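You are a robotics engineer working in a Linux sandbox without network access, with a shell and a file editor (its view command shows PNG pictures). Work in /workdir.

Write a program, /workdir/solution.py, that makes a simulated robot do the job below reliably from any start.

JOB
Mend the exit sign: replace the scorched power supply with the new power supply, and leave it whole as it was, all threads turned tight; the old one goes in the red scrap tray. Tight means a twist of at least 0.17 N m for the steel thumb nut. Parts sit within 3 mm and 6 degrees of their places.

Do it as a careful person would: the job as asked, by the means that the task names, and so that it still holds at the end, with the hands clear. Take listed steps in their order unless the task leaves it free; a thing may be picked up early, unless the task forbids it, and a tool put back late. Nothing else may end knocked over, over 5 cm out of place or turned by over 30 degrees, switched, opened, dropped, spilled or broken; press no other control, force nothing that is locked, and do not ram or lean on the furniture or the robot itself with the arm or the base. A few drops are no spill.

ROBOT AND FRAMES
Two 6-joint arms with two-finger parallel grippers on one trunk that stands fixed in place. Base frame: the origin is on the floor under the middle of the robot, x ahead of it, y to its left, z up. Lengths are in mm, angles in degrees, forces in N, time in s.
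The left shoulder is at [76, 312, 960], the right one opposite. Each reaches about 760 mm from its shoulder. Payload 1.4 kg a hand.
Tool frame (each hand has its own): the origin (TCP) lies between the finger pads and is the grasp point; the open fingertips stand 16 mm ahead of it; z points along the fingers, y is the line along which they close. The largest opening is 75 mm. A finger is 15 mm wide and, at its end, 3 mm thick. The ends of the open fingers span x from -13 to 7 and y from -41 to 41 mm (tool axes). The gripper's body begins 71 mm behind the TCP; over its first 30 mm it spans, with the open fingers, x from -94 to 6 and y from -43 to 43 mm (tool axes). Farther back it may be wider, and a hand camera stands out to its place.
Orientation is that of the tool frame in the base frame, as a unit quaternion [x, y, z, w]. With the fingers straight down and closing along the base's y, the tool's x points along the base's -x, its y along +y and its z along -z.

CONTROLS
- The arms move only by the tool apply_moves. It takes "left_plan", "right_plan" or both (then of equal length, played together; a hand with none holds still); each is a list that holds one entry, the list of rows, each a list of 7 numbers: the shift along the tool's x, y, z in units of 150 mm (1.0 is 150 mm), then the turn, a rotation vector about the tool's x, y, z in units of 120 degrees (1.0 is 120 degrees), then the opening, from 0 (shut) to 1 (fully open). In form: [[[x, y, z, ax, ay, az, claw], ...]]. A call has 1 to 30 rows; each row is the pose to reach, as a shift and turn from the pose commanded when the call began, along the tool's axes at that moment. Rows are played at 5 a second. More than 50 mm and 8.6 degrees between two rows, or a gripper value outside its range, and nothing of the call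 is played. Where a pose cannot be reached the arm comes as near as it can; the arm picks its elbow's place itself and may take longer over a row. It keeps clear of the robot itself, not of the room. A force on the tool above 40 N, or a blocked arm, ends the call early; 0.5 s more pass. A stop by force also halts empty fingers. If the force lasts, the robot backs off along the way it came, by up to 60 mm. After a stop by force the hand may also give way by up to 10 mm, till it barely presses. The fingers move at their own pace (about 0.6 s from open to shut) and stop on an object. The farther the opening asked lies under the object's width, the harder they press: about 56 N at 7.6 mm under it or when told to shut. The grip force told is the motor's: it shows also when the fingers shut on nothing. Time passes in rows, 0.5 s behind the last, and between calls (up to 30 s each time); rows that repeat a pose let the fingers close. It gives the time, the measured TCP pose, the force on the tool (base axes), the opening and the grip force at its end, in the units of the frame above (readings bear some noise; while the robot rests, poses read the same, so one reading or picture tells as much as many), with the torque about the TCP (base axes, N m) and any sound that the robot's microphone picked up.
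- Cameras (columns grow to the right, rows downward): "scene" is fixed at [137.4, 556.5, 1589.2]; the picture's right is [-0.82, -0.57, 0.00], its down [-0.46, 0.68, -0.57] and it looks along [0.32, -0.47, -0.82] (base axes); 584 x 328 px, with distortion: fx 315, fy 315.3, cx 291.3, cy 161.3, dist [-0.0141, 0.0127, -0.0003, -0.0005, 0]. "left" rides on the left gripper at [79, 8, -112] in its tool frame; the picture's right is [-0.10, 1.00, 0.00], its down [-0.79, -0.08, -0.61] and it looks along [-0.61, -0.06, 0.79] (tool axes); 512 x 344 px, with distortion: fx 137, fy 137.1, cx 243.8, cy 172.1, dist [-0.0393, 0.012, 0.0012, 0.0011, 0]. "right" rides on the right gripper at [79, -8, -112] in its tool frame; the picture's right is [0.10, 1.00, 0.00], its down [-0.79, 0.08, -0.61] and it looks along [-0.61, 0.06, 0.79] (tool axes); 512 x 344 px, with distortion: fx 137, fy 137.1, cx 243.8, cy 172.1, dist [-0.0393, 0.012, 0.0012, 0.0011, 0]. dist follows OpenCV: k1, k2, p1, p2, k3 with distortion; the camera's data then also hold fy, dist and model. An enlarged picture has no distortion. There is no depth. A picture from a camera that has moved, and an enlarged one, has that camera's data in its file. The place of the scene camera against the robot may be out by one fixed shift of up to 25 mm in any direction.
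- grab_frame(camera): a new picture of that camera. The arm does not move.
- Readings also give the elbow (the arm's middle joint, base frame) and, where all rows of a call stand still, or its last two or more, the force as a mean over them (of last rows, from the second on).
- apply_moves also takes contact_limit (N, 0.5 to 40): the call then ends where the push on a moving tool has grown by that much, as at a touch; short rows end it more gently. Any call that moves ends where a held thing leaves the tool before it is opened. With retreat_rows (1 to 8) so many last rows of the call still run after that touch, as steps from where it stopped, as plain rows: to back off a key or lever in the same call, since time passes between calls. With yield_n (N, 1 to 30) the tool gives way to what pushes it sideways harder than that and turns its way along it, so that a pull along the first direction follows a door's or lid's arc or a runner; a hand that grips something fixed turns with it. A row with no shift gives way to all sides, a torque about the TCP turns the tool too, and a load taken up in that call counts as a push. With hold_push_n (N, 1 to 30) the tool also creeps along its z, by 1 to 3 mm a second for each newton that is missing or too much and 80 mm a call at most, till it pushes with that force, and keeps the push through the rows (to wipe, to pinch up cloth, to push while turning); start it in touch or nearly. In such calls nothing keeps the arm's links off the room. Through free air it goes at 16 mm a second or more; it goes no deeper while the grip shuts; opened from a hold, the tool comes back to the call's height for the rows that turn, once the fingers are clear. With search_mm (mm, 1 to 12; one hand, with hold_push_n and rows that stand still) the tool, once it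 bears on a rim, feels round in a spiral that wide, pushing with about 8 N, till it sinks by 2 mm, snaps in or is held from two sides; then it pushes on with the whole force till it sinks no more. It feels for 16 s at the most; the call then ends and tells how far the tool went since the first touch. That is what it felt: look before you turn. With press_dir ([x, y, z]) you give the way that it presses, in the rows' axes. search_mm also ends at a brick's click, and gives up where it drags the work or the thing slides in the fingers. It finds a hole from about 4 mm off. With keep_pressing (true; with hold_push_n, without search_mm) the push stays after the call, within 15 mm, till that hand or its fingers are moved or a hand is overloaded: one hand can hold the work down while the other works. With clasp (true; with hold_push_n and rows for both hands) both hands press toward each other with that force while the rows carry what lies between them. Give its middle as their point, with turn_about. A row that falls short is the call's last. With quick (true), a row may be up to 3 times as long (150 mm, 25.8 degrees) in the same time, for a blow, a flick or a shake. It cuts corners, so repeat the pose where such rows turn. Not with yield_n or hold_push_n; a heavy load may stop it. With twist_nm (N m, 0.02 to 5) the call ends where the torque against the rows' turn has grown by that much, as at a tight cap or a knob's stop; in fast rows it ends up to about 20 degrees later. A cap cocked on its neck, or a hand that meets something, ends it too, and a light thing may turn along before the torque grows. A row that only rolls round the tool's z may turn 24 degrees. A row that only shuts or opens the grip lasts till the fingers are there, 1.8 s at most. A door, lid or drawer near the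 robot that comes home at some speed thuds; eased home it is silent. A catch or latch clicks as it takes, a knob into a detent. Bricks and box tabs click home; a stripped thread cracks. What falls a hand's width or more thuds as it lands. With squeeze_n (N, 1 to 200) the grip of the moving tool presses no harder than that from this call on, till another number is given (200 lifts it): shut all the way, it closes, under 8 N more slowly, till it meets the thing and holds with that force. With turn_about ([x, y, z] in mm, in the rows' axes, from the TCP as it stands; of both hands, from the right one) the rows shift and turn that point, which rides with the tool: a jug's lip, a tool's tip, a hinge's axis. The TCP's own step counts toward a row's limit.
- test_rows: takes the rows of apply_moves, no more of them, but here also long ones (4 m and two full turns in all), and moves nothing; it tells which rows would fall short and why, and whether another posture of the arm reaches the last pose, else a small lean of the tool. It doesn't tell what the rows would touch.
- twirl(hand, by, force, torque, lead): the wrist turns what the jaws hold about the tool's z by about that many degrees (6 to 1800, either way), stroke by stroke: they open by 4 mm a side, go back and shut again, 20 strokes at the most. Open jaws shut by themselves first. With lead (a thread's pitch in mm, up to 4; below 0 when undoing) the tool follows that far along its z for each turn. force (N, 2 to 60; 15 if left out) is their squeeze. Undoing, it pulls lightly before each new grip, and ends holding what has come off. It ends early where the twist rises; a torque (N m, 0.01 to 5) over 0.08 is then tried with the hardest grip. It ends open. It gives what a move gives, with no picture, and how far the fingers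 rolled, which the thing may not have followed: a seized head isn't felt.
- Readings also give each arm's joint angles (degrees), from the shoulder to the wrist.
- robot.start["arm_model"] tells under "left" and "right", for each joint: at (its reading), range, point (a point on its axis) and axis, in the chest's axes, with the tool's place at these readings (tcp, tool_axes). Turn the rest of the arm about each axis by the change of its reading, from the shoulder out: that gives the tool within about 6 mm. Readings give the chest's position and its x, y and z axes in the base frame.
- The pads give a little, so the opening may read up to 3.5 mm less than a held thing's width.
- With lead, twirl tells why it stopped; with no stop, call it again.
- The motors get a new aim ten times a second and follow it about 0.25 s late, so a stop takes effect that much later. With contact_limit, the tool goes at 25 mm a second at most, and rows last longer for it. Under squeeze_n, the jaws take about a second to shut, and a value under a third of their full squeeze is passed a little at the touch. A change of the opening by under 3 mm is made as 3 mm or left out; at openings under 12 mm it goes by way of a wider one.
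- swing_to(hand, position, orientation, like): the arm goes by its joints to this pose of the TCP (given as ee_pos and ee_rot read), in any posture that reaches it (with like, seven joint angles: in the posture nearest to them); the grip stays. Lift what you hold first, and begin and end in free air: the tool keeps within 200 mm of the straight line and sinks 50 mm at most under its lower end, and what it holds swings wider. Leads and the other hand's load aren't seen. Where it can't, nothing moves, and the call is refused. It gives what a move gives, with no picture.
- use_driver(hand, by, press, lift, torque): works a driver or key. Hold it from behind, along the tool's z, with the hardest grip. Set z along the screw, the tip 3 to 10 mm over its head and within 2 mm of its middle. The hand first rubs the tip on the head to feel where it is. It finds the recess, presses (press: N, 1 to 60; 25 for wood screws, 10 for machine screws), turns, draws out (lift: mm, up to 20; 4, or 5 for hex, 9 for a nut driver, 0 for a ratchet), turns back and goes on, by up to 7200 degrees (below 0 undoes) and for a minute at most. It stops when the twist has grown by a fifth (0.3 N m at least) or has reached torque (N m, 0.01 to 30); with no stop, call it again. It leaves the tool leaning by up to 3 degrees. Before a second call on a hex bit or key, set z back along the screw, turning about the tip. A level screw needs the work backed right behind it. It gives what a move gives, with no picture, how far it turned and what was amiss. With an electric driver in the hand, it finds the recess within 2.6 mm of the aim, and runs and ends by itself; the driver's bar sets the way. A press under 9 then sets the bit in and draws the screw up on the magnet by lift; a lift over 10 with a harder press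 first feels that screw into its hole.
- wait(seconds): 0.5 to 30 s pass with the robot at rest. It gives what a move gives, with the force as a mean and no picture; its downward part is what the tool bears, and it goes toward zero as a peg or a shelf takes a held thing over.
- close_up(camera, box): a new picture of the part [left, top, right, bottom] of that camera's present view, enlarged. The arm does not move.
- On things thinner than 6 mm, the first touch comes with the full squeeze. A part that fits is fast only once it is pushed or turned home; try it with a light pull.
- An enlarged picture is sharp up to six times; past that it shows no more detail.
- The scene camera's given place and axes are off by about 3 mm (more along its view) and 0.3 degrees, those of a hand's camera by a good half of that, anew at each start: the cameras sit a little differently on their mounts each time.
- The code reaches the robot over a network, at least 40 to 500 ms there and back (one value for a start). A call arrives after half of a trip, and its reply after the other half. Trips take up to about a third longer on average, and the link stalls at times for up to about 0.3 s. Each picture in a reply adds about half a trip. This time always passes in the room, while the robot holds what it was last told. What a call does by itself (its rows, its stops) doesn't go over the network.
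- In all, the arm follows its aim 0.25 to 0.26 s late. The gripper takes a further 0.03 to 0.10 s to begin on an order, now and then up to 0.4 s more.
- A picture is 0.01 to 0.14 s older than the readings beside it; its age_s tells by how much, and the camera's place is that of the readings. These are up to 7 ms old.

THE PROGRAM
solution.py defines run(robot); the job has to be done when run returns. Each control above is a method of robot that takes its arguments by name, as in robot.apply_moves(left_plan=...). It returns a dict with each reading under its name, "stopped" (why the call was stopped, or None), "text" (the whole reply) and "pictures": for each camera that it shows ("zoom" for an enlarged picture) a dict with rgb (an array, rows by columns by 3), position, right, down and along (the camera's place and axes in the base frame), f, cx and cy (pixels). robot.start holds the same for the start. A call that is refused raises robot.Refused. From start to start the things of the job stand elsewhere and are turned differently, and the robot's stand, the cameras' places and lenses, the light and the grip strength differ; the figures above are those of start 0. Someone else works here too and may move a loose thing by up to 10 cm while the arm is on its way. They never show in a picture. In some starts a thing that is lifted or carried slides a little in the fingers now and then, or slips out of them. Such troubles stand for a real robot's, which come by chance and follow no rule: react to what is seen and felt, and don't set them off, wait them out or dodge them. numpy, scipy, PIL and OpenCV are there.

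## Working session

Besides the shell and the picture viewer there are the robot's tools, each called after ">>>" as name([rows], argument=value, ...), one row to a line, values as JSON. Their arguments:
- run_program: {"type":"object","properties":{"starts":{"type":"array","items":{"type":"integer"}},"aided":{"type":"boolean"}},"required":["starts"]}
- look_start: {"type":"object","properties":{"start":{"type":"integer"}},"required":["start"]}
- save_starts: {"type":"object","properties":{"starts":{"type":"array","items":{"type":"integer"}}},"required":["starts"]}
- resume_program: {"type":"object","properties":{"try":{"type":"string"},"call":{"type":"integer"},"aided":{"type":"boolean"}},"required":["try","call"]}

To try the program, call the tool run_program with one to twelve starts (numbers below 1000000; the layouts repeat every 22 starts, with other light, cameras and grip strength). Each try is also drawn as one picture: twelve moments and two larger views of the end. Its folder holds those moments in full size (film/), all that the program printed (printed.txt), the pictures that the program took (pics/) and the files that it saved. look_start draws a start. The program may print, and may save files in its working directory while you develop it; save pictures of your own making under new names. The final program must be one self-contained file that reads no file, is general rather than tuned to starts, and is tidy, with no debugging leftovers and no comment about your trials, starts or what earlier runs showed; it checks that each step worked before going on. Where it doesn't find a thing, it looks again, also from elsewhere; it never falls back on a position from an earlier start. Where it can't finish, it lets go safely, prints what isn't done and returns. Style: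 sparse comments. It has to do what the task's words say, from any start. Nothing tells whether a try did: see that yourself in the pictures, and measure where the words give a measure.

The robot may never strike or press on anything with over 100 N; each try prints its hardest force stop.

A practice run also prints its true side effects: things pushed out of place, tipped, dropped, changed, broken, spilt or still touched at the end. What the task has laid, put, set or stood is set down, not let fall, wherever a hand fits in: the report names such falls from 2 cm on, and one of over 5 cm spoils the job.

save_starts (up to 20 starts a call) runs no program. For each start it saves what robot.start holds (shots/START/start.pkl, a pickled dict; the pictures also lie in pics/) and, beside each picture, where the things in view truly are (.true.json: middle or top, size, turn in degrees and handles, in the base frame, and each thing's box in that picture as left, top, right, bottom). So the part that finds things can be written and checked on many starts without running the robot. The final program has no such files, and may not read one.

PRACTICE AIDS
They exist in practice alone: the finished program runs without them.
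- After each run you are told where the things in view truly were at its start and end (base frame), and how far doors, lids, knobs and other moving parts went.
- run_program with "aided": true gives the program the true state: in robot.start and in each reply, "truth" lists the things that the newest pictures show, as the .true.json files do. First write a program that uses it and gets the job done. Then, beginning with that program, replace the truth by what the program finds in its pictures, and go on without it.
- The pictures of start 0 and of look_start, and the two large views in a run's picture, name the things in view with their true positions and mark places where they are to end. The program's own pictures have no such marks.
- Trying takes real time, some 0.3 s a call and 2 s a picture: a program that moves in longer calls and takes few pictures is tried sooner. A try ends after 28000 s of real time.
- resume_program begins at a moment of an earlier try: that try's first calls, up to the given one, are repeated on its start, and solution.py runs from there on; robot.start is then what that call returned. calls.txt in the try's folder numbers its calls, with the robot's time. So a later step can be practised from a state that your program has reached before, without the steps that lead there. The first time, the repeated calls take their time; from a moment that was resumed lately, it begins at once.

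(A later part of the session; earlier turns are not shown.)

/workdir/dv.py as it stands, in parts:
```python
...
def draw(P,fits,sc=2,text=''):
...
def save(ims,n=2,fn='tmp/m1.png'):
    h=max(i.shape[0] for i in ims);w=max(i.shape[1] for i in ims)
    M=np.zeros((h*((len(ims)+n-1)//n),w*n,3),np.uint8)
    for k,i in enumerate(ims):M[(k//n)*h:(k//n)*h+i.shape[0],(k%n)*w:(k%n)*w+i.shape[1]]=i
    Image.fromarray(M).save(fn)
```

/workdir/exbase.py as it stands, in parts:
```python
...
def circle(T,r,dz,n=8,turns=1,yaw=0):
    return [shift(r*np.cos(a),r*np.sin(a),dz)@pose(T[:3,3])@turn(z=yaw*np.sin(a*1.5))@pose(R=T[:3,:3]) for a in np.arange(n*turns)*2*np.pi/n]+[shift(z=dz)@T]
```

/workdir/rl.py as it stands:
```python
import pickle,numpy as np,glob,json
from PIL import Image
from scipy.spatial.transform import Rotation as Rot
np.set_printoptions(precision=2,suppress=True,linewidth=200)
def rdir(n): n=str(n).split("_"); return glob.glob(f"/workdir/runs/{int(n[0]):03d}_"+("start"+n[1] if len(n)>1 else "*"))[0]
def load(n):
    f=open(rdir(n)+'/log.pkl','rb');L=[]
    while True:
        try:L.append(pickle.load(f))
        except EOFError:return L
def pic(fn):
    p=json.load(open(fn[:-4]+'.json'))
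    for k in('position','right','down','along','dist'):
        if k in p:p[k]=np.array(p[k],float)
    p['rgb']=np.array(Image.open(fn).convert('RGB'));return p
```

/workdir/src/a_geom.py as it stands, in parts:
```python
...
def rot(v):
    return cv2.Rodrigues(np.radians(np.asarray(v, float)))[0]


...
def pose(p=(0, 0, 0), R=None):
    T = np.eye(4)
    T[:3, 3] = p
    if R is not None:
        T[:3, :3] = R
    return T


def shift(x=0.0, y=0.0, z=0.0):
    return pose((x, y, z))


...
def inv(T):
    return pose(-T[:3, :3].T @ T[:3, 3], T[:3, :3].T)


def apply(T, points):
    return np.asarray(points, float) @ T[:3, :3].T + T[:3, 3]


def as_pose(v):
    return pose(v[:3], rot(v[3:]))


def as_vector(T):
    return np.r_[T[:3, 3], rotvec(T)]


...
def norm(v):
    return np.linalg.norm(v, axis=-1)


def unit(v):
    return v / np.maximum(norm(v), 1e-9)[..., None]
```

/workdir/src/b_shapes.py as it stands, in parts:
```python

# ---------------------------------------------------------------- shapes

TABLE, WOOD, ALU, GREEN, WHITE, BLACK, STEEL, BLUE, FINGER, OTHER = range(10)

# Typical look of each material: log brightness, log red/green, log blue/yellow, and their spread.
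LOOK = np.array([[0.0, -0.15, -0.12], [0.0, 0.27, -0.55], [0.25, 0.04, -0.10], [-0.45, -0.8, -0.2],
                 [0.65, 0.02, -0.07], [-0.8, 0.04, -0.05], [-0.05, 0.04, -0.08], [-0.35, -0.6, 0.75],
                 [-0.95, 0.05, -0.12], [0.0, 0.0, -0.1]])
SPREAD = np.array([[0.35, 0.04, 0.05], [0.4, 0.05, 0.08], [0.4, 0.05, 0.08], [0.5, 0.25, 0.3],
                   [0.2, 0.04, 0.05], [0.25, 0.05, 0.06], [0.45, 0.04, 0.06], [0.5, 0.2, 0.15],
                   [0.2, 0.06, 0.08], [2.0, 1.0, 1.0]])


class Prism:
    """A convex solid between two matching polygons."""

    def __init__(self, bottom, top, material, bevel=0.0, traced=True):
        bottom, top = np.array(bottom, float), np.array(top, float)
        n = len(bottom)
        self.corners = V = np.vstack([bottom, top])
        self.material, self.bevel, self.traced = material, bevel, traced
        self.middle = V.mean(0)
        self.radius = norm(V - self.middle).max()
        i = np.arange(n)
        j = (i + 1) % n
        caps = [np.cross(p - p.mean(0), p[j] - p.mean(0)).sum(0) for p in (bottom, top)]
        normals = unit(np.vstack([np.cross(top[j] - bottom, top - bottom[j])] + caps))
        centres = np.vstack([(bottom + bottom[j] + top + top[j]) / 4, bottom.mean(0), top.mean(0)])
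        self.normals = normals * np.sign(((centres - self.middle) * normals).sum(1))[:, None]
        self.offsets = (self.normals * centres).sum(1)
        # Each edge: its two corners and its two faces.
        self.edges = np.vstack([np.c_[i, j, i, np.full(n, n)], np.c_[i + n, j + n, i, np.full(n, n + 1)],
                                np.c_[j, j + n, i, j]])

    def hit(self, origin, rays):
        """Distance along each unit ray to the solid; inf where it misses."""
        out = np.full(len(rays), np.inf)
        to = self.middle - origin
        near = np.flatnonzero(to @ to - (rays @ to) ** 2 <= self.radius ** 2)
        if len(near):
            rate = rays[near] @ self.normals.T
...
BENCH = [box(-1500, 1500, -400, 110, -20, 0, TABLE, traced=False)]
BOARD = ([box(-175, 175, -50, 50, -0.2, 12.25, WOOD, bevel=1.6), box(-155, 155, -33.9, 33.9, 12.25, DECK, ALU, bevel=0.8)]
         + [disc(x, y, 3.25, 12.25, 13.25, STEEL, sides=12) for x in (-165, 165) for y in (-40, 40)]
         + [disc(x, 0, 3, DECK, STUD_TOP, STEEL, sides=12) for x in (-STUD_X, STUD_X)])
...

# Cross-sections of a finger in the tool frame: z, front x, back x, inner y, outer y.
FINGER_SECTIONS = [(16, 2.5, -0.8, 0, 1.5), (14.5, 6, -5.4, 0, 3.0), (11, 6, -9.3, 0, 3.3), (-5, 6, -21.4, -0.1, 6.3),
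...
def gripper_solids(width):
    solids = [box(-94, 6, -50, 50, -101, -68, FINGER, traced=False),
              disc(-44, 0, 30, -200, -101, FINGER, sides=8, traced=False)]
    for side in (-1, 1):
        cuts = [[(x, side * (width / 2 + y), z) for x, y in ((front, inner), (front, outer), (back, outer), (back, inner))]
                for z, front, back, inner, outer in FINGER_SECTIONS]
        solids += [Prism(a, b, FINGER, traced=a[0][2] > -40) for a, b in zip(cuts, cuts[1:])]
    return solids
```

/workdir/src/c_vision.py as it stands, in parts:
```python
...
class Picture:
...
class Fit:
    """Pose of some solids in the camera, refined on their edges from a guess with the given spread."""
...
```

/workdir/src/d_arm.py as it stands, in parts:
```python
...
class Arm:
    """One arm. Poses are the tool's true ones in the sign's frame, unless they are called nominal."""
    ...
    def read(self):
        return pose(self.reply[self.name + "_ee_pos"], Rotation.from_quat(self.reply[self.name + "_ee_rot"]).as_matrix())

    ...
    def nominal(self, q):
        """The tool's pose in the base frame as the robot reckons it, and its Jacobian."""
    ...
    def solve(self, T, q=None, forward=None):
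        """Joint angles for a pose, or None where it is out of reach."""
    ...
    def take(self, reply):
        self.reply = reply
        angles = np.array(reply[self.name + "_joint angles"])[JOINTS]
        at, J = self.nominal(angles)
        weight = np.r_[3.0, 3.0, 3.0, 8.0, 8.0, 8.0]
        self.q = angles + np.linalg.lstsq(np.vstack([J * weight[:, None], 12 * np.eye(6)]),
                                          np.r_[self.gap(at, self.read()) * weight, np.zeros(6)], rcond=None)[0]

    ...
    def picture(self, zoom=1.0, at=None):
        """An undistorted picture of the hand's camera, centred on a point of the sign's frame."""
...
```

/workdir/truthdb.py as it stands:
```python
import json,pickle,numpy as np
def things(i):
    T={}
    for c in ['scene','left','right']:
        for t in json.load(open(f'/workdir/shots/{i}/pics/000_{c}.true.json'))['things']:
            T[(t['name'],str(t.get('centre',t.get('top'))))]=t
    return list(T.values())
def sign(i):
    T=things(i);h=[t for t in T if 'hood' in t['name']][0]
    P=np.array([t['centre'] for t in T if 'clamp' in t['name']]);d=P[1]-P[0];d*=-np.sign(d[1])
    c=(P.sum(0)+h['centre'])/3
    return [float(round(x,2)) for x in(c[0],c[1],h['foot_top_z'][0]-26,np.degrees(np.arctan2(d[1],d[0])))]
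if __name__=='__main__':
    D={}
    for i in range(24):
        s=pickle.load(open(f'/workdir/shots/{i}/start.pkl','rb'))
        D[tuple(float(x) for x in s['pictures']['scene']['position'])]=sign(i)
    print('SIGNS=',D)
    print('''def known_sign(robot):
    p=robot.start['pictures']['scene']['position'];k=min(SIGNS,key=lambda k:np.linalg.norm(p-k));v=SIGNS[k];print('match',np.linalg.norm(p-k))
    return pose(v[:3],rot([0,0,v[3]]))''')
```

View /workdir/tmp/m1.png

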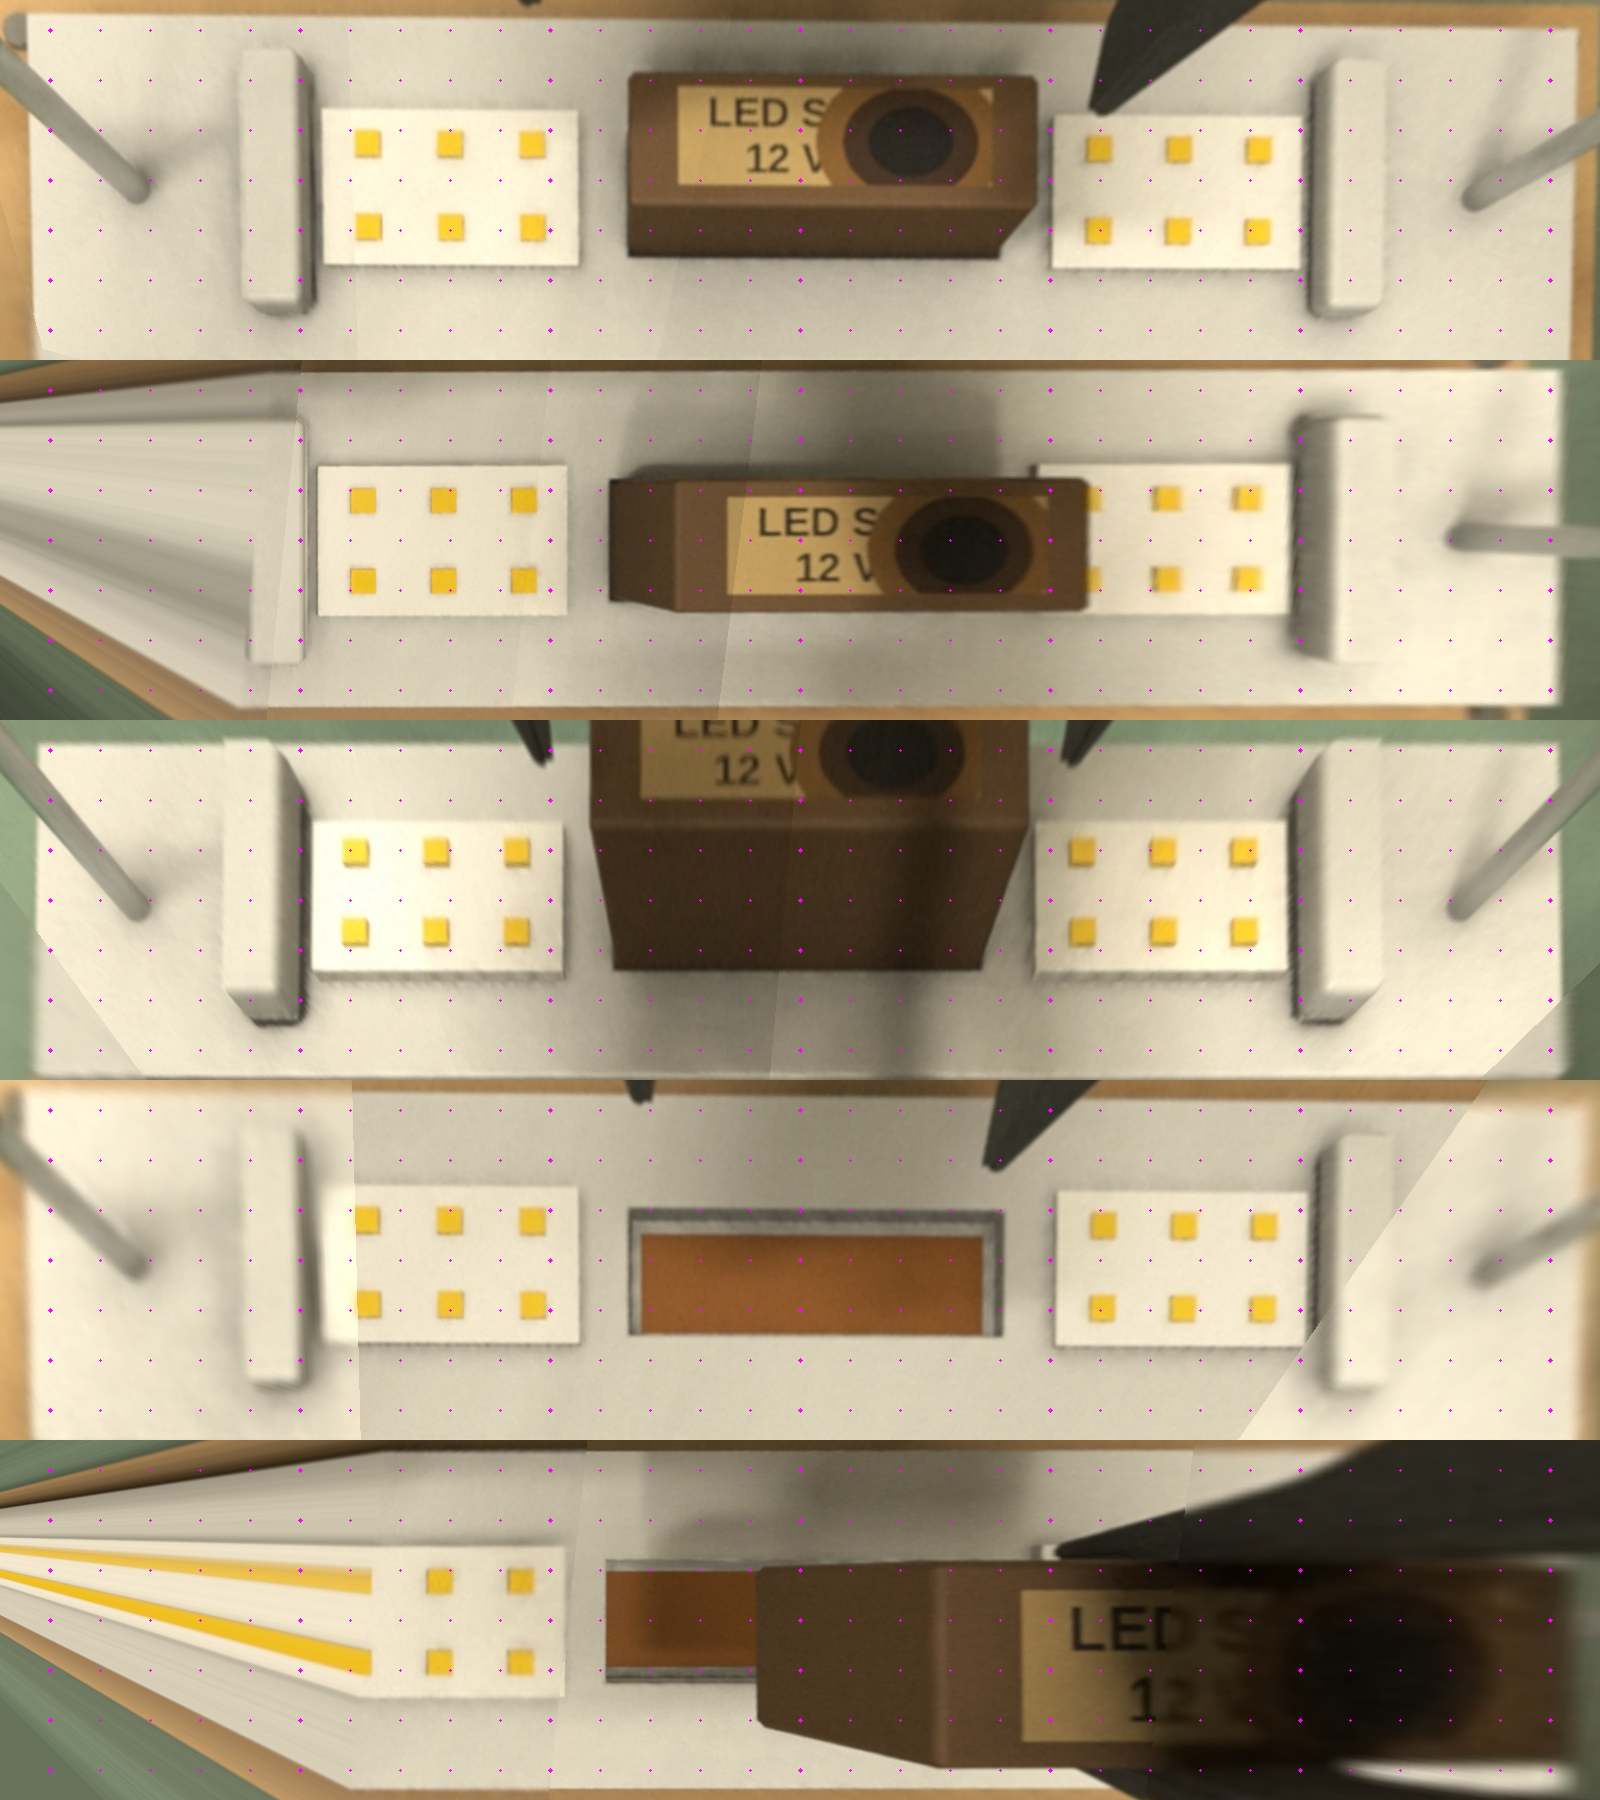

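```bash
cd /workdir
cat > tmp/int2.py <<'E'
import sys;sys.path.insert(0,'/workdir')
from truthdb import *;from dv import *
for f in('a_geom','b_shapes','c_vision'):exec(open(f'/workdir/src/{f}.py').read())
s=sign(3);S=pose(s[:3],rot([0,0,s[3]]))
ims=[]
for r,w in((14,324),(14,322)):
    d=pic(rdir(r)+f'/pics/{w}_zoom.png');print({k:v for k,v in d.items() if k!='rgb'})
    P=Picture(d);T=inv(P.given)@S
    F=Fit(P,BOARD,T,[8,8,8,2,2,2],[(BENCH,T)],reaches=(12,8,4,2,2));print(F.share)
    ims.append(draw(P,[F],3)[100:800])
save(ims,1)
E
python3 tmp/int2.py
```

```text
{'position': array([386.1, 125.5, 951.9]), 'right': array([0.15, 0.99, 0.  ]), 'down': array([ 0.72, -0.11,  0.68]), 'along': array([ 0.67, -0.1 , -0.73]), 'f': 173.0, 'cx': 264.2, 'cy': 215.5, 'age_s': 0.025}
0.5020576131687243
{'position': array([ 268.2,  361.6, 1040.9]), 'right': array([0.75, 0.66, 0.01]), 'down': array([ 0.44, -0.51,  0.74]), 'along': array([ 0.49, -0.55, -0.67]), 'f': 265.3, 'cx': 262.5, 'cy': 153.5, 'age_s': 0.045}
0.5703703703703704
```

View /workdir/tmp/m1.png

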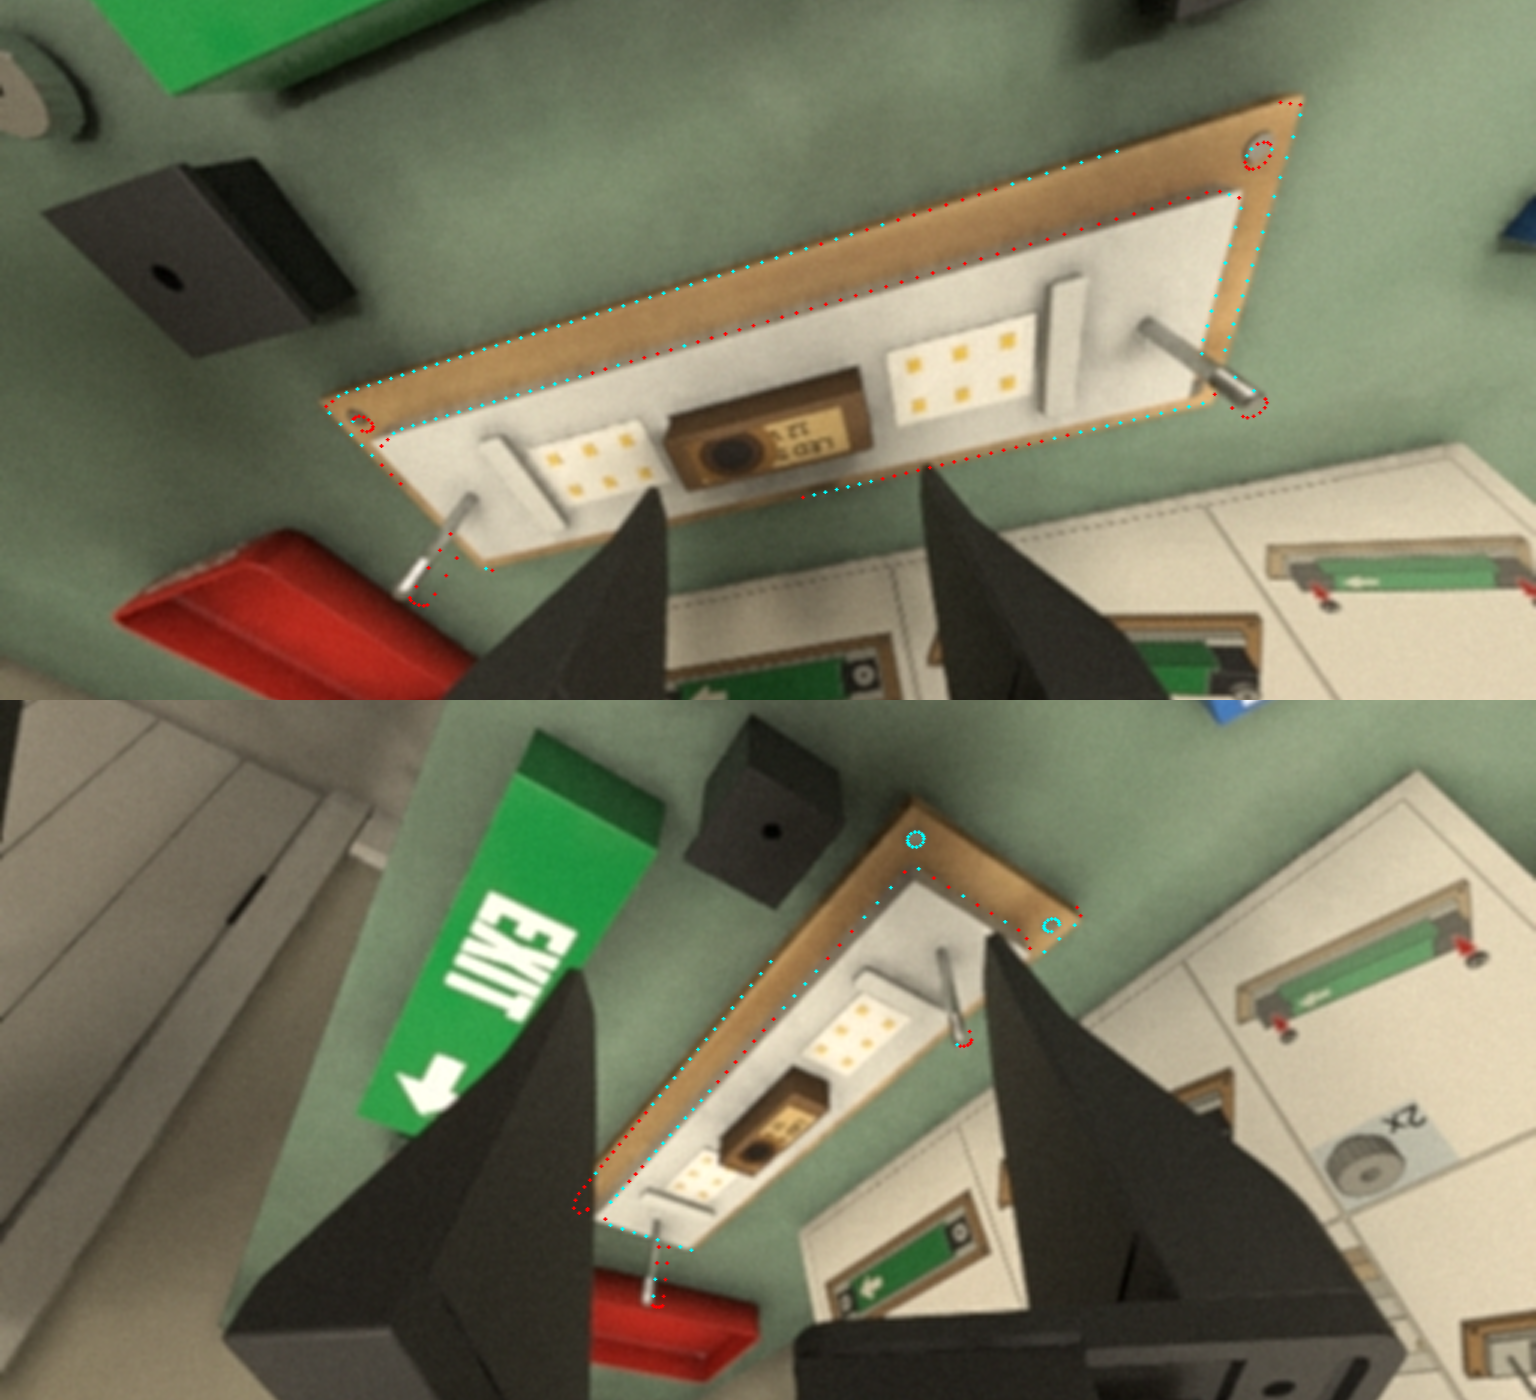

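```bash
cd /workdir && cat > tmp/stiff.py <<'E'
import sys;sys.path.insert(0,'/workdir')
from truthdb import *;from dv import *
for f in('a_geom','b_shapes','c_vision','d_arm'):exec(open(f'/workdir/src/{f}.py').read())
class R:pass
for r,i in((13,3),(10,18),(11,3),('8_13',13),('8_8',8)):
  L=load(r)
  for name in('left','right'):
    ro=R();ro.start=pickle.load(open(f'shots/{i}/start.pkl','rb'));A=Arm(ro,name);C=None;D=[]
    for n,c,kw,rep in L:
        if 'refused' in rep:continue
        if c=='swing_to' and kw['hand']==name:C=pose(kw['position'],Rotation.from_quat(kw['orientation']).as_matrix())
        elif c=='apply_moves' and name+'_plan' in kw and C is not None:
            w=np.array(kw[name+'_plan'][0][-1]);C=C@as_pose(np.r_[w[:3]*150,w[3:6]*120])
            if rep['stopped'] or any('out of reach' in k for k in rep):C=None;continue
        else:continue
        A.take(rep);qc=A.solve(C,forward=A.nominal)
        if qc is None:continue
        J=A.nominal(A.q)[1];tau=-(np.degrees(J[:3]).T/1000@rep[name+'_contact_force']+J[3:].T@rep[name+'_wrist_torque'])
        D.append(np.r_[qc-A.q,tau])
    if len(D)<5:continue
    D=np.array(D);print(r,name,len(D))
    o=[np.polyfit(np.radians(D[:,j]),D[:,6+j],1) for j in range(6)];o=np.array(o)
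    print('  K',o[:,0],'off',o[:,1],'res',np.array([np.std(np.polyval(o[j],np.radians(D[:,j]))-D[:,6+j]) for j in range(6)]),'lag sd',D[:,:6].std(0))
    if r==13 and name=='left':print(np.linalg.lstsq(np.c_[np.radians(D[:,:6]),np.ones(len(D))],D[:,6:],rcond=None)[0].T.round(1))
E
python3 tmp/stiff.py
```

```text
13 left 122
  K [ 42.86  26.98  56.46 -10.11  -2.49  12.48] off [-0.   -0.21 -0.19 -0.29  0.01 -0.  ] res [0.26 0.58 0.49 0.39 0.12 0.07] lag sd [0.18 0.74 0.44 0.61 0.35 0.39]
[[ 44.9   3.3   5.2   5.1  -6.9   7.    0. ]
 [ 31.4  23.   54.4   2.5  -1.    5.2  -0.1]
 [ 27.1  -9.5  62.9   0.2  -3.7  11.1  -0.1]
 [  5.  -20.8  24.1  -4.6  -0.9   7.1  -0.1]
 [-17.   -0.8  -1.4  -3.1   7.6  -4.5  -0. ]
 [  9.3   0.6  -0.7   1.1  -1.7  10.5  -0. ]]
13 right 108
  K [ 61.67  12.6   43.43 -17.42  -7.59  15.23] off [-0.06 -0.29 -0.45 -0.47  0.   -0.01] res [0.36 0.82 0.92 0.77 0.11 0.15] lag sd [0.17 0.74 0.55 0.58 0.28 0.38]
10 right 98
  K [ 30.27  11.55  66.14 -42.27  -2.53   3.57] off [ 0.01 -0.13 -0.04 -0.12  0.    0.  ] res [0.25 0.57 0.67 0.61 0.08 0.03] lag sd [0.21 0.82 0.51 0.41 0.25 0.29]
11 right 141
  K [ 92.4   -6.22  75.89 -50.95  -6.7   20.69] off [ 0.08 -0.32 -0.45 -0.3  -0.04  0.01] res [0.39 1.07 0.97 0.81 0.11 0.14] lag sd [0.17 0.81 0.71 0.66 0.37 0.4 ]
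```

```bash
cd /workdir && mkdir -p old && cp -r src old/src1 && cp exbase.py old/ && python3 - <<'E'
s=open('src/b_shapes.py').read()
new='''

# ---------------------------------------------------------------- shapes

TABLE, WOOD, ALU, GREEN, WHITE, BLACK, STEEL, BLUE, YELLOW, BROWN, RED, FINGER, HOLE, MIRROR, OTHER = range(15)

# How each material looks (log brightness, log red/green, log blue/yellow) and how much that varies.
LOOK, SPREAD = np.hsplit(np.array([
    [0.0, -0.15, -0.12, 0.35, 0.04, 0.05], [0.0, 0.27, -0.55, 0.4, 0.05, 0.08], [0.25, 0.04, -0.1, 0.4, 0.05, 0.08],
    [-0.45, -0.8, -0.2, 0.5, 0.25, 0.3], [0.65, 0.02, -0.07, 0.2, 0.04, 0.05], [-0.8, 0.04, -0.05, 0.25, 0.05, 0.06],
    [-0.05, 0.04, -0.08, 0.4, 0.04, 0.06], [-0.35, -0.6, 0.75, 0.5, 0.2, 0.15], [0.1, 0.2, -1.3, 0.3, 0.08, 0.35],
    [-0.7, 0.35, -0.55, 0.35, 0.08, 0.12], [-0.7, 1.3, -0.8, 0.4, 0.25, 0.25], [-0.95, 0.05, -0.12, 0.2, 0.06, 0.08],
    [-1.6, 0.0, -0.05, 0.3, 0.2, 0.2], [-0.3, 0.0, -0.1, 2.0, 0.5, 0.5], [0.0, 0.0, -0.1, 2.0, 1.0, 1.0]]), 2)


class Prism:
    """A convex solid between two matching polygons. A surface is twice its material, plus one on top."""

    def __init__(self, bottom, top, material, sides=None, bevel=0.0, traced=True):
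        bottom, top = np.array(bottom, float), np.array(top, float)
        n = len(bottom)
        self.corners = V = np.vstack([bottom, top])
        self.surfaces = np.r_[np.full(n + 1, 2 * (material if sides is None else sides)), 2 * material + 1]
        self.bevel, self.traced = bevel, traced
        self.middle = V.mean(0)
        self.radius = norm(V - self.middle).max()
        i = np.arange(n)
        j = (i + 1) % n
        caps = [np.cross(p - p.mean(0), p[j] - p.mean(0)).sum(0) for p in (bottom, top)]
        normals = unit(np.vstack([np.cross(top[j] - bottom, top - bottom[j])] + caps))
        centres = np.vstack([(bottom + bottom[j] + top + top[j]) / 4, bottom.mean(0), top.mean(0)])
        self.normals = normals * np.sign(((centres - self.middle) * normals).sum(1))[:, None]
        self.offsets = (self.normals * centres).sum(1)
        # Each edge: its two corners and its two faces.
        self.edges = np.vstack([np.c_[i, j, i, np.full(n, n)], np.c_[i + n, j + n, i, np.full(n, n + 1)],
                                np.c_[j, j + n, i, j]])

    def distance(self, points):
        return (points @ self.normals.T - self.offsets).max(-1)

    def hit(self, eye, rays):
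        """The unit rays that meet the solid, how far off, and on which surface."""
        to = self.middle - eye
        near = np.flatnonzero(to @ to - (rays @ to) ** 2 <= self.radius ** 2)
        if not len(near):
            return near, near, near
        rate = rays[near] @ self.normals.T
        rate[np.abs(rate) < 1e-9] = 1e-9
        t = (self.offsets - self.normals @ eye) / rate
        entries = np.where(rate < 0, t, -np.inf)
        enter = entries.max(1)
        met = (enter < np.where(rate > 0, t, np.inf).min(1)) & (enter > 0)
        return near[met], enter[met], self.surfaces[entries[met].argmax(1)]

    def outline(self, eye, spacing):
        """Points on the outline and round the top as seen from eye, the way out at each, and the surface inside."""
        front = self.normals @ eye > self.offsets
        first, second = front[self.edges[:, 2]], front[self.edges[:, 3]]
        e = self.edges[(first != second) | (second & (self.edges[:, 3] == len(front) - 1))]
        a, b = self.corners[e[:, 0]], self.corners[e[:, 1]]
        length = norm(b - a)
        count = np.where(length > 0.5, np.ceil(length / spacing), 0).astype(int)
        k = np.repeat(np.arange(len(e)), count)
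        s = (np.arange(len(k)) - np.repeat(np.cumsum(count) - count, count) + 0.5) / count[k]
        points = a[k] + s[:, None] * (b - a)[k]
        inside, beyond = np.where(front[e[k, 3]], e[k, 3:1:-1].T, e[k, 2:].T)
        corner = self.normals[inside] + self.normals[beyond]
        crease = front[beyond, None]
        out = unit(np.cross((b - a)[k], points - eye))
        out *= np.sign((out * np.where(crease, self.normals[beyond], corner)).sum(1))[:, None]
        rounding = 2 * (out * corner).sum(1) / (corner * corner).sum(1) - 1
        return points - self.bevel * np.where(crease, 0.29 * corner, rounding[:, None] * out), out, self.surfaces[inside]


class Body:
    def __init__(self, solids, T=None):
        self.solids, self.T = solids, np.eye(4) if T is None else T

    def moved(self, D):
        return Body(self.solids, D @ self.T)

    def corners(self):
        return apply(self.T, np.vstack([solid.corners for solid in self.solids]))

    def distance(self, points):
        points = apply(inv(self.T), points)
        return np.min([solid.distance(points) for solid in self.solids], 0)


def slab(polygon, z0, z1, material, **kw):
    return Prism([(x, y, z0) for x, y in polygon], [(x, y, z1) for x, y in polygon], material, **kw)


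def box(x0, x1, y0, y1, z0, z1, material, **kw):
    return slab([(x0, y0), (x1, y0), (x1, y1), (x0, y1)], z0, z1, material, **kw)


def disc(x, y, r, z0, z1, material, count=12, **kw):
    a = np.arange(count) * 2 * np.pi / count
    r = r / np.cos(np.pi / count)
    return slab(np.c_[x + r * np.cos(a), y + r * np.sin(a)], z0, z1, material, **kw)


# The sign's frame: on the bench under the middle of the hood, x along the arrow, y away from the robot.
STUD_X, STUD_TOP, DECK, POCKET, RIB_TOP = 134.0, 82.0, 26.2, 21.2, 33.5
HOOD_HEIGHT, CLAMP_HEIGHT, NUT_HEIGHT, SUPPLY_HEIGHT = 36.0, 40.8, 15.0, 24.0
TRAY_FLOOR = 4.0

BENCH = [box(-1500, 1500, -205, 110, -20, 0, TABLE, traced=False)]
BOARD = ([box(-175, 175, -50, 50, -0.2, 12.2, WOOD, bevel=1.6), box(-155, 155, -34, 34, 12.2, DECK, ALU, bevel=0.8),
          box(-38, 38, -13, 13, DECK, DECK + 0.05, OTHER, traced=False)]
         + [disc(x, y, 3.25, 12.2, 13.2, STEEL) for x in (-165, 165) for y in (-40, 40)]
         + [solid for s in (-1, 1) for solid in (
             disc(s * STUD_X, 0, 2.9, DECK, STUD_TOP, STEEL, bevel=0.01),
             box(s * 99, s * 111, -24, 24, DECK, RIB_TOP, ALU, traced=False),
             box(s * 47, s * 97, -15, 15, DECK, DECK + 1, WHITE))]
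         + [box(x - 2.5, x + 2.5, y - 2.5, y + 2.5, DECK + 1, DECK + 1.6, YELLOW)
            for x in (-88, -72, -56, 56, 72, 88) for y in (-8, 8)])
HOOD = ([box(-115, 115, -27.9, 27.9, 0, HOOD_HEIGHT, GREEN, bevel=0.8),
         slab([(68, -18.9), (93.6, 0), (68, 18.9)], HOOD_HEIGHT, HOOD_HEIGHT + 0.1, WHITE)]
        + [box(*stroke, HOOD_HEIGHT, HOOD_HEIGHT + 0.1, WHITE) for stroke in (
            (42.9, 69, -6.7, 6.7), (-62.5, -55.1, -18.1, 18.1), (-56, -48, 11.6, 18.1), (-56, -48, -18.1, -11.6),
            (-56, -49, -2.8, 3.6), (-25.2, -17.8, -18.1, 18.1), (-15.4, -0.5, 11.6, 18.1), (-11.7, -4.3, -18.1, 12))]
        + [box(-46, -27, -18.1, 18.1, HOOD_HEIGHT, HOOD_HEIGHT + 0.1, OTHER, traced=False)])
CLAMP = [box(-17, 17.8, -21, 21, 0, CLAMP_HEIGHT, BLACK, bevel=0.7),
         box(16, 28.8, -21, 21, HOOD_HEIGHT + 0.3, CLAMP_HEIGHT, BLACK, bevel=0.7),
         disc(0, 0, 3.6, CLAMP_HEIGHT, CLAMP_HEIGHT + 0.05, HOLE, count=16)]
NUT = [disc(0, 0, 12.1, 0, NUT_HEIGHT, STEEL, count=32, sides=MIRROR),
       disc(0, 0, 3.4, NUT_HEIGHT, NUT_HEIGHT + 0.05, HOLE, count=16)]
SUPPLY = [box(-37, 37, -12, 12, 0, SUPPLY_HEIGHT, BLUE, bevel=1.2),
          box(-28, 28, -8.5, 8.5, SUPPLY_HEIGHT, SUPPLY_HEIGHT + 0.1, WHITE)]
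SCORCHED = [box(-37, 37, -12, 12, 0, SUPPLY_HEIGHT, BROWN, bevel=1.2)]
TRAY = [box(-56, 56, -73, 73, 0, TRAY_FLOOR, RED)] + [wall for s in (-1, 1) for wall in (
    box(s * 54.5, s * 57.5, -73, 73, 0, 30, RED), box(-55.5, 55.5, s * 72, s * 75, 0, 30, RED))]

'''
s=new+s[s.index('# Cross-sections of a finger'):]
s=s.replace("disc(-44, 0, 30, -200, -101, FINGER, sides=8, traced=False)]","disc(-44, 0, 30, -200, -101, FINGER, count=8, traced=False),\n              box(64, 108, -28, 28, -144, -98, FINGER, traced=False)]")
open('src/b_shapes.py','w').write(s)
E
cat > src/c_vision.py <<'E'


# ---------------------------------------------------------------- seeing

def colour_features(rgb):
    log = np.log(rgb + 6)
    r, g, b = log[..., 0], log[..., 1], log[..., 2]
    return np.stack([(r + g + b) / 3, r - g, b - (r + g) / 2], -1)


def sample(image, uv):
    uv = np.asarray(uv, np.float32)
    flat = uv.reshape(-1, 2)
    grid = np.zeros((-(-max(len(flat), 1) // 1024) * 1024, 2), np.float32)
    grid[:len(flat)] = flat
    out = cv2.remap(image, grid.reshape(-1, 1024, 2), None, cv2.INTER_LINEAR, borderMode=cv2.BORDER_REPLICATE)
    return out.reshape((-1,) + image.shape[2:])[:len(flat)].reshape(uv.shape[:-1] + image.shape[2:])


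class Picture:
    """T is the camera's pose: first as the robot gives it, later in the sign's frame."""

    def __init__(self, data):
        self.rgb = np.asarray(data["rgb"]).astype(np.float32)
        self.features = colour_features(cv2.GaussianBlur(self.rgb, (0, 0), 0.7))
        self.size = np.array(self.rgb.shape[1::-1])
        self.focal = np.array([data["f"], data.get("fy", data["f"])], float)
        self.centre = np.array([data["cx"], data["cy"]], float)
        self.dist = np.asarray(data.get("dist", np.zeros(5)), float)
        axes = np.column_stack([data["right"], data["down"], data["along"]])
        self.T = pose(data["position"], Rotation.from_matrix(axes).as_matrix())
        self.id = data.get("id")  #DEV

    def project(self, points):
        points = apply(inv(self.T), points)
        xy = points[..., :2] / np.maximum(points[..., 2:], 1e-3)
        if self.dist.any():
            k1, k2, p1, p2, k3 = self.dist
            x, y = xy[..., 0], xy[..., 1]
            r2 = np.minimum(x * x + y * y, 6.0)
            radial = 1 + r2 * (k1 + r2 * (k2 + r2 * k3))
            xy = np.stack([x * radial + 2 * p1 * x * y + p2 * (r2 + 2 * x * x),
                           y * radial + p1 * (r2 + 2 * y * y) + 2 * p2 * x * y], -1)
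        return xy * self.focal + self.centre

    def rays(self, uv):
        xy = (np.asarray(uv, float) - self.centre) / self.focal
        return unit(np.concatenate([xy, np.ones_like(xy[..., :1])], -1)) @ self.T[:3, :3].T

    def on_level(self, uv, z):
        rays = self.rays(uv)
        return self.T[:3, 3] + rays * (z - self.T[2, 3]) / np.minimum(rays[..., 2:], -1e-3)

    def shows(self, points, margin=4):
        uv = self.project(points)
        return ((uv > margin) & (uv < self.size - 1 - margin)).all(-1)

    def pixel_size(self, points):
        return np.maximum((points - self.T[:3, 3]) @ self.T[:3, 2], 40) / self.focal[0]


def cast(bodies, eye, rays):
    """Distance and surface of what each ray meets first."""
    depth, surface = np.full(len(rays), np.inf), np.full(len(rays), 2 * OTHER)
    for body in bodies:
        origin, local = apply(inv(body.T), eye), rays @ body.T[:3, :3]
        for solid in body.solids:
            which, distance, face = solid.hit(origin, local)
            if len(which):
                nearer = distance < depth[which]
                depth[which[nearer]], surface[which[nearer]] = distance[nearer], face[nearer]
    return depth, surface


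class Edges:
    """The edge points of some bodies that a picture should show, and where it does show them."""

    def __init__(self, picture, bodies, others, reach):
        self.picture, eye = picture, picture.T[:3, 3]
        pieces = []
        for body in bodies:
            for solid in body.solids:
                if solid.traced:
                    points, outs, inner = solid.outline(apply(inv(body.T), eye), 6 * picture.pixel_size(apply(body.T, solid.middle)))
                    pieces.append((apply(body.T, points), outs @ body.T[:3, :3].T, inner))
        points, outs, inner = (np.concatenate(column) for column in zip(*pieces))
        shown = picture.shows(points)
        points, outs, inner = points[shown], outs[shown], inner[shown]
        uv = picture.project(points)
        along = unit(picture.project(points + 0.1 * np.cross(outs, unit(points - eye))) - uv)
        normal = along[:, ::-1] * (1, -1)
        across = (normal * (picture.project(points + 0.1 * outs) - uv)).sum(1)
        normal *= np.sign(across)[:, None]
        pixel = 0.1 / np.maximum(np.abs(across), 1e-3)

        offsets = np.array([-3.5, -1.0, 1.2, 4.0])[:, None] * pixel + np.array([0, 0, 0.3, 0.3])[:, None]
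        depth, surface = cast(bodies + others, eye, unit(points + offsets[..., None] * outs - eye).reshape(-1, 3))
        depth, surface = depth.reshape(4, -1) - norm(points - eye), surface.reshape(4, -1)
        # The tops of these materials look much like their sides.
        inner, surface = (s - s % 2 * np.isin(s // 2, (WOOD, WHITE, STEEL, YELLOW, RED, FINGER)) for s in (inner, surface))
        outer = surface[2]
        step = LOOK[outer // 2] - LOOK[inner // 2]
        weights = step / (SPREAD[outer // 2] ** 2 + SPREAD[inner // 2] ** 2)
        contrast = (weights * step).sum(1)
        sure = contrast > 2.5
        keep = ((surface[0] == inner) & (surface[1] == inner) & (outer != inner) & (surface[3] == outer)
                & (depth[1] > -6 - 8 * pixel) & ((depth[2] > -2 - 4 * pixel) | (inner // 2 == outer // 2)) & (sure | (reach <= 6)))
        self.points, self.normal, self.sure = points[keep], normal[keep], sure[keep]
        self.weights = weights[keep] / np.maximum(contrast[keep], 1e-6)[:, None]
        self.inner, self.outer = inner[keep], outer[keep]  #DEV
        self.search(uv[keep], reach)

    def profile(self, image, uv, offsets):
        line = uv[:, None] + offsets[:, None] * self.normal[:, None]
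        along = self.normal[:, None, ::-1] * (1, -1)
        return sum(sample(image, line + k * along) for k in (-1.3, 0, 1.3)) / 3

    def search(self, uv, reach):
        level = self.profile(self.picture.features, uv, np.arange(-reach - 3, reach + 4))
        change = (level[:, 3:-1] + level[:, 4:] - level[:, 1:-3] - level[:, :-4]) / 2
        step = np.where(self.sure[:, None], (change * self.weights[:, None]).sum(-1), norm(change / (0.9, 0.45, 0.6)))
        peak = (step[:, 1:-1] >= step[:, :-2]) & (step[:, 1:-1] >= step[:, 2:]) & (step[:, 1:-1] > 0.16)
        t = np.arange(-reach, reach + 1)
        score = np.where(peak, np.minimum(step[:, 1:-1], 0.5) * (1 - 0.5 * np.abs(t) / reach), 0)
        uv = uv + t[score.argmax(1), None] * self.normal
        fine = np.arange(-3, 3.01, 0.5)
        for _ in range(2):
            rgb = self.profile(self.picture.rgb, uv, fine)
            way = unit(rgb[:, -3:].mean(1) - rgb[:, :3].mean(1))
            slope = np.maximum((np.diff(rgb, axis=1) * way[:, None]).sum(-1), 0) ** 2
            uv = uv + ((slope @ (fine[1:] - 0.25)) / (slope.sum(1) + 1e-6))[:, None] * self.normal
        self.uv, self.found = uv, score.max(1) > 0

    def errors(self, D, pivot):
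        """Pixel errors after the motion D, and their slopes for a further motion in the pivot's axes."""
        points = apply(D, self.points)
        at = self.picture.project(points)
        pull = np.stack([((self.picture.project(points + 0.01 * axis) - at) * self.normal).sum(1) / 0.01
                         for axis in pivot[:3, :3].T], 1)
        twist = np.radians(np.cross(apply(inv(pivot), points), pull))
        return ((self.uv - at) * self.normal).sum(1), np.hstack([pull, twist])


class Fit:
    """The motion D that lays the bodies' edges on those in the pictures. spread limits it, in the pivot's axes."""

    def __init__(self, pictures, bodies, pivot, spread, reaches, others=(), carried=()):
        logfit(locals())  #DEV
        spread = np.asarray(spread, float)
        self.D, self.share, self.count, self.covariance = np.eye(4), 0.0, 0, np.diag(spread ** 2)
        for reach in reaches:
            around = list(others) + [body.moved(self.D) for body in carried]
            edges = [Edges(picture, [body.moved(self.D) for body in bodies], around, reach) for picture in pictures]
            found, sure = np.concatenate([e.found for e in edges]), np.concatenate([e.sure for e in edges])
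            if len(found) < 8:
                return
            begin = inv(self.D)
            for scale in np.geomspace(max(reach * 0.6, 0.8), max(reach * 0.15, 0.5), 5):
                at = self.D @ pivot
                error, J = (np.concatenate(column) for column in zip(*[e.errors(self.D @ begin, at) for e in edges]))
                weight = found * np.where(sure, 1, 0.6) / (1 + (error / scale) ** 2) ** 2 / (2 * scale) ** 2
                H = (J.T * weight) @ J + np.diag(spread ** -2.0)
                pulled = (J.T * weight) @ error - as_vector(inv(pivot) @ at) / spread ** 2
                self.D = at @ as_pose(np.linalg.solve(H, pulled)) @ inv(pivot)
        good = found & (np.abs(error) < 1.2)
        self.count = int(good.sum())
        self.share = np.average(good, weights=np.where(sure, 1, 0.25))
        axes = np.kron(np.eye(2), at[:3, :3])
        self.covariance = axes @ np.linalg.inv(H) @ axes.T
        self.debug = edges, self.D @ begin, good, error  #DEV
E
cat > dv.py <<'E'
from rl import *
import cv2
def logfit(a):pass
def draw(P,fits,sc=2,text=''):
    im=cv2.resize(P.rgb.astype(np.uint8),None,fx=sc,fy=sc,interpolation=cv2.INTER_CUBIC)
    for F in fits:
        if not hasattr(F,'debug'):continue
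        edges,D,good,err=F.debug;k=0
        for e in edges:
            if e.picture is P:
                for a,g,s in zip(P.project(e.points@D[:3,:3].T+D[:3,3]),good[k:],e.sure):
                    cv2.circle(im,tuple(int(round(x*16)) for x in (a+.5)*sc-.5),int(8+5*sc),((0,255,255) if s else (0,120,255)) if g else ((255,0,0) if s else (255,160,0)),-1,cv2.LINE_AA,4)
            k+=len(e.points)
    cv2.putText(im,text,(4,14),0,0.45,(255,0,255),1,cv2.LINE_AA)
    return im
def save(ims,n=2,fn='tmp/m1.png'):
    h=max(i.shape[0] for i in ims);w=max(i.shape[1] for i in ims)
    M=np.zeros((h*((len(ims)+n-1)//n),w*n,3),np.uint8)
    for k,i in enumerate(ims):M[(k//n)*h:(k//n)*h+i.shape[0],(k%n)*w:(k%n)*w+i.shape[1]]=i
    Image.fromarray(M).save(fn)
E
cat > tmp/t2.py <<'E'
import sys,time;sys.path.insert(0,'/workdir')
from truthdb import *;from dv import *
for f in('a_geom','b_shapes','c_vision'):exec(open(f'/workdir/src/{f}.py').read())
s=sign(3);S=pose(s[:3],rot([0,0,s[3]]))
st=pickle.load(open('shots/3/start.pkl','rb'))
M=inv(pose(st['left_ee_pos'],Rot.from_quat(st['left_ee_rot']).as_matrix()))@Picture(st['pictures']['left']).T@shift(-2,0,0)
ims=[]
for r,w in((14,324),(14,322),(14,329),(14,334),(14,327),(14,337)):
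    P=Picture(pic(rdir(r)+f'/pics/{w}_zoom.png'));P.T=inv(S)@P.T;t=time.time()
    old=Body(SCORCHED,shift(0,0,POCKET));g=Body(gripper_solids(75),P.T@inv(M))
    F=Fit([P],[Body(BOARD),old],g.T,[8,8,8,2,2,2],(20,12,8,4,2,2),[g],[Body(BENCH)]);print(F.share,F.count,as_vector(inv(g.T)@F.D@g.T),np.sqrt(np.diag(F.covariance)),time.time()-t)
    ims.append(draw(P,[F],1.6))
save(ims,2)
E
python3 tmp/t2.py
```

```text
0.591324200913242 258 [-0.21 -4.17  0.09  0.3  -0.65 -0.47] [0.35 0.48 0.32 0.36 0.16 0.09] 0.07180309295654297
0.5364741641337386 110 [-2.03 -2.01  6.32  0.07 -0.81 -1.44] [1.09 2.23 3.24 0.71 0.34 0.28] 0.06738877296447754
0.8819695872556119 411 [-0.16 -5.7  -0.47  0.43 -0.78 -0.35] [0.3  0.23 0.14 0.23 0.08 0.08] 0.08013486862182617
0.9257842387146136 349 [-1.47 -1.15  0.68  0.03 -0.89 -0.19] [0.16 0.34 0.27 0.25 0.15 0.06] 0.06858706474304199
0.8614279678918462 623 [-0.14 -4.8  -0.4   0.14  0.15 -0.18] [0.14 0.14 0.23 0.08 0.07 0.05] 0.09459614753723145
0.8871681415929203 550 [-2.56 -1.06  0.86 -0.16 -0.59 -0.12] [0.36 0.1  0.15 0.08 0.08 0.03] 0.08620262145996094
```

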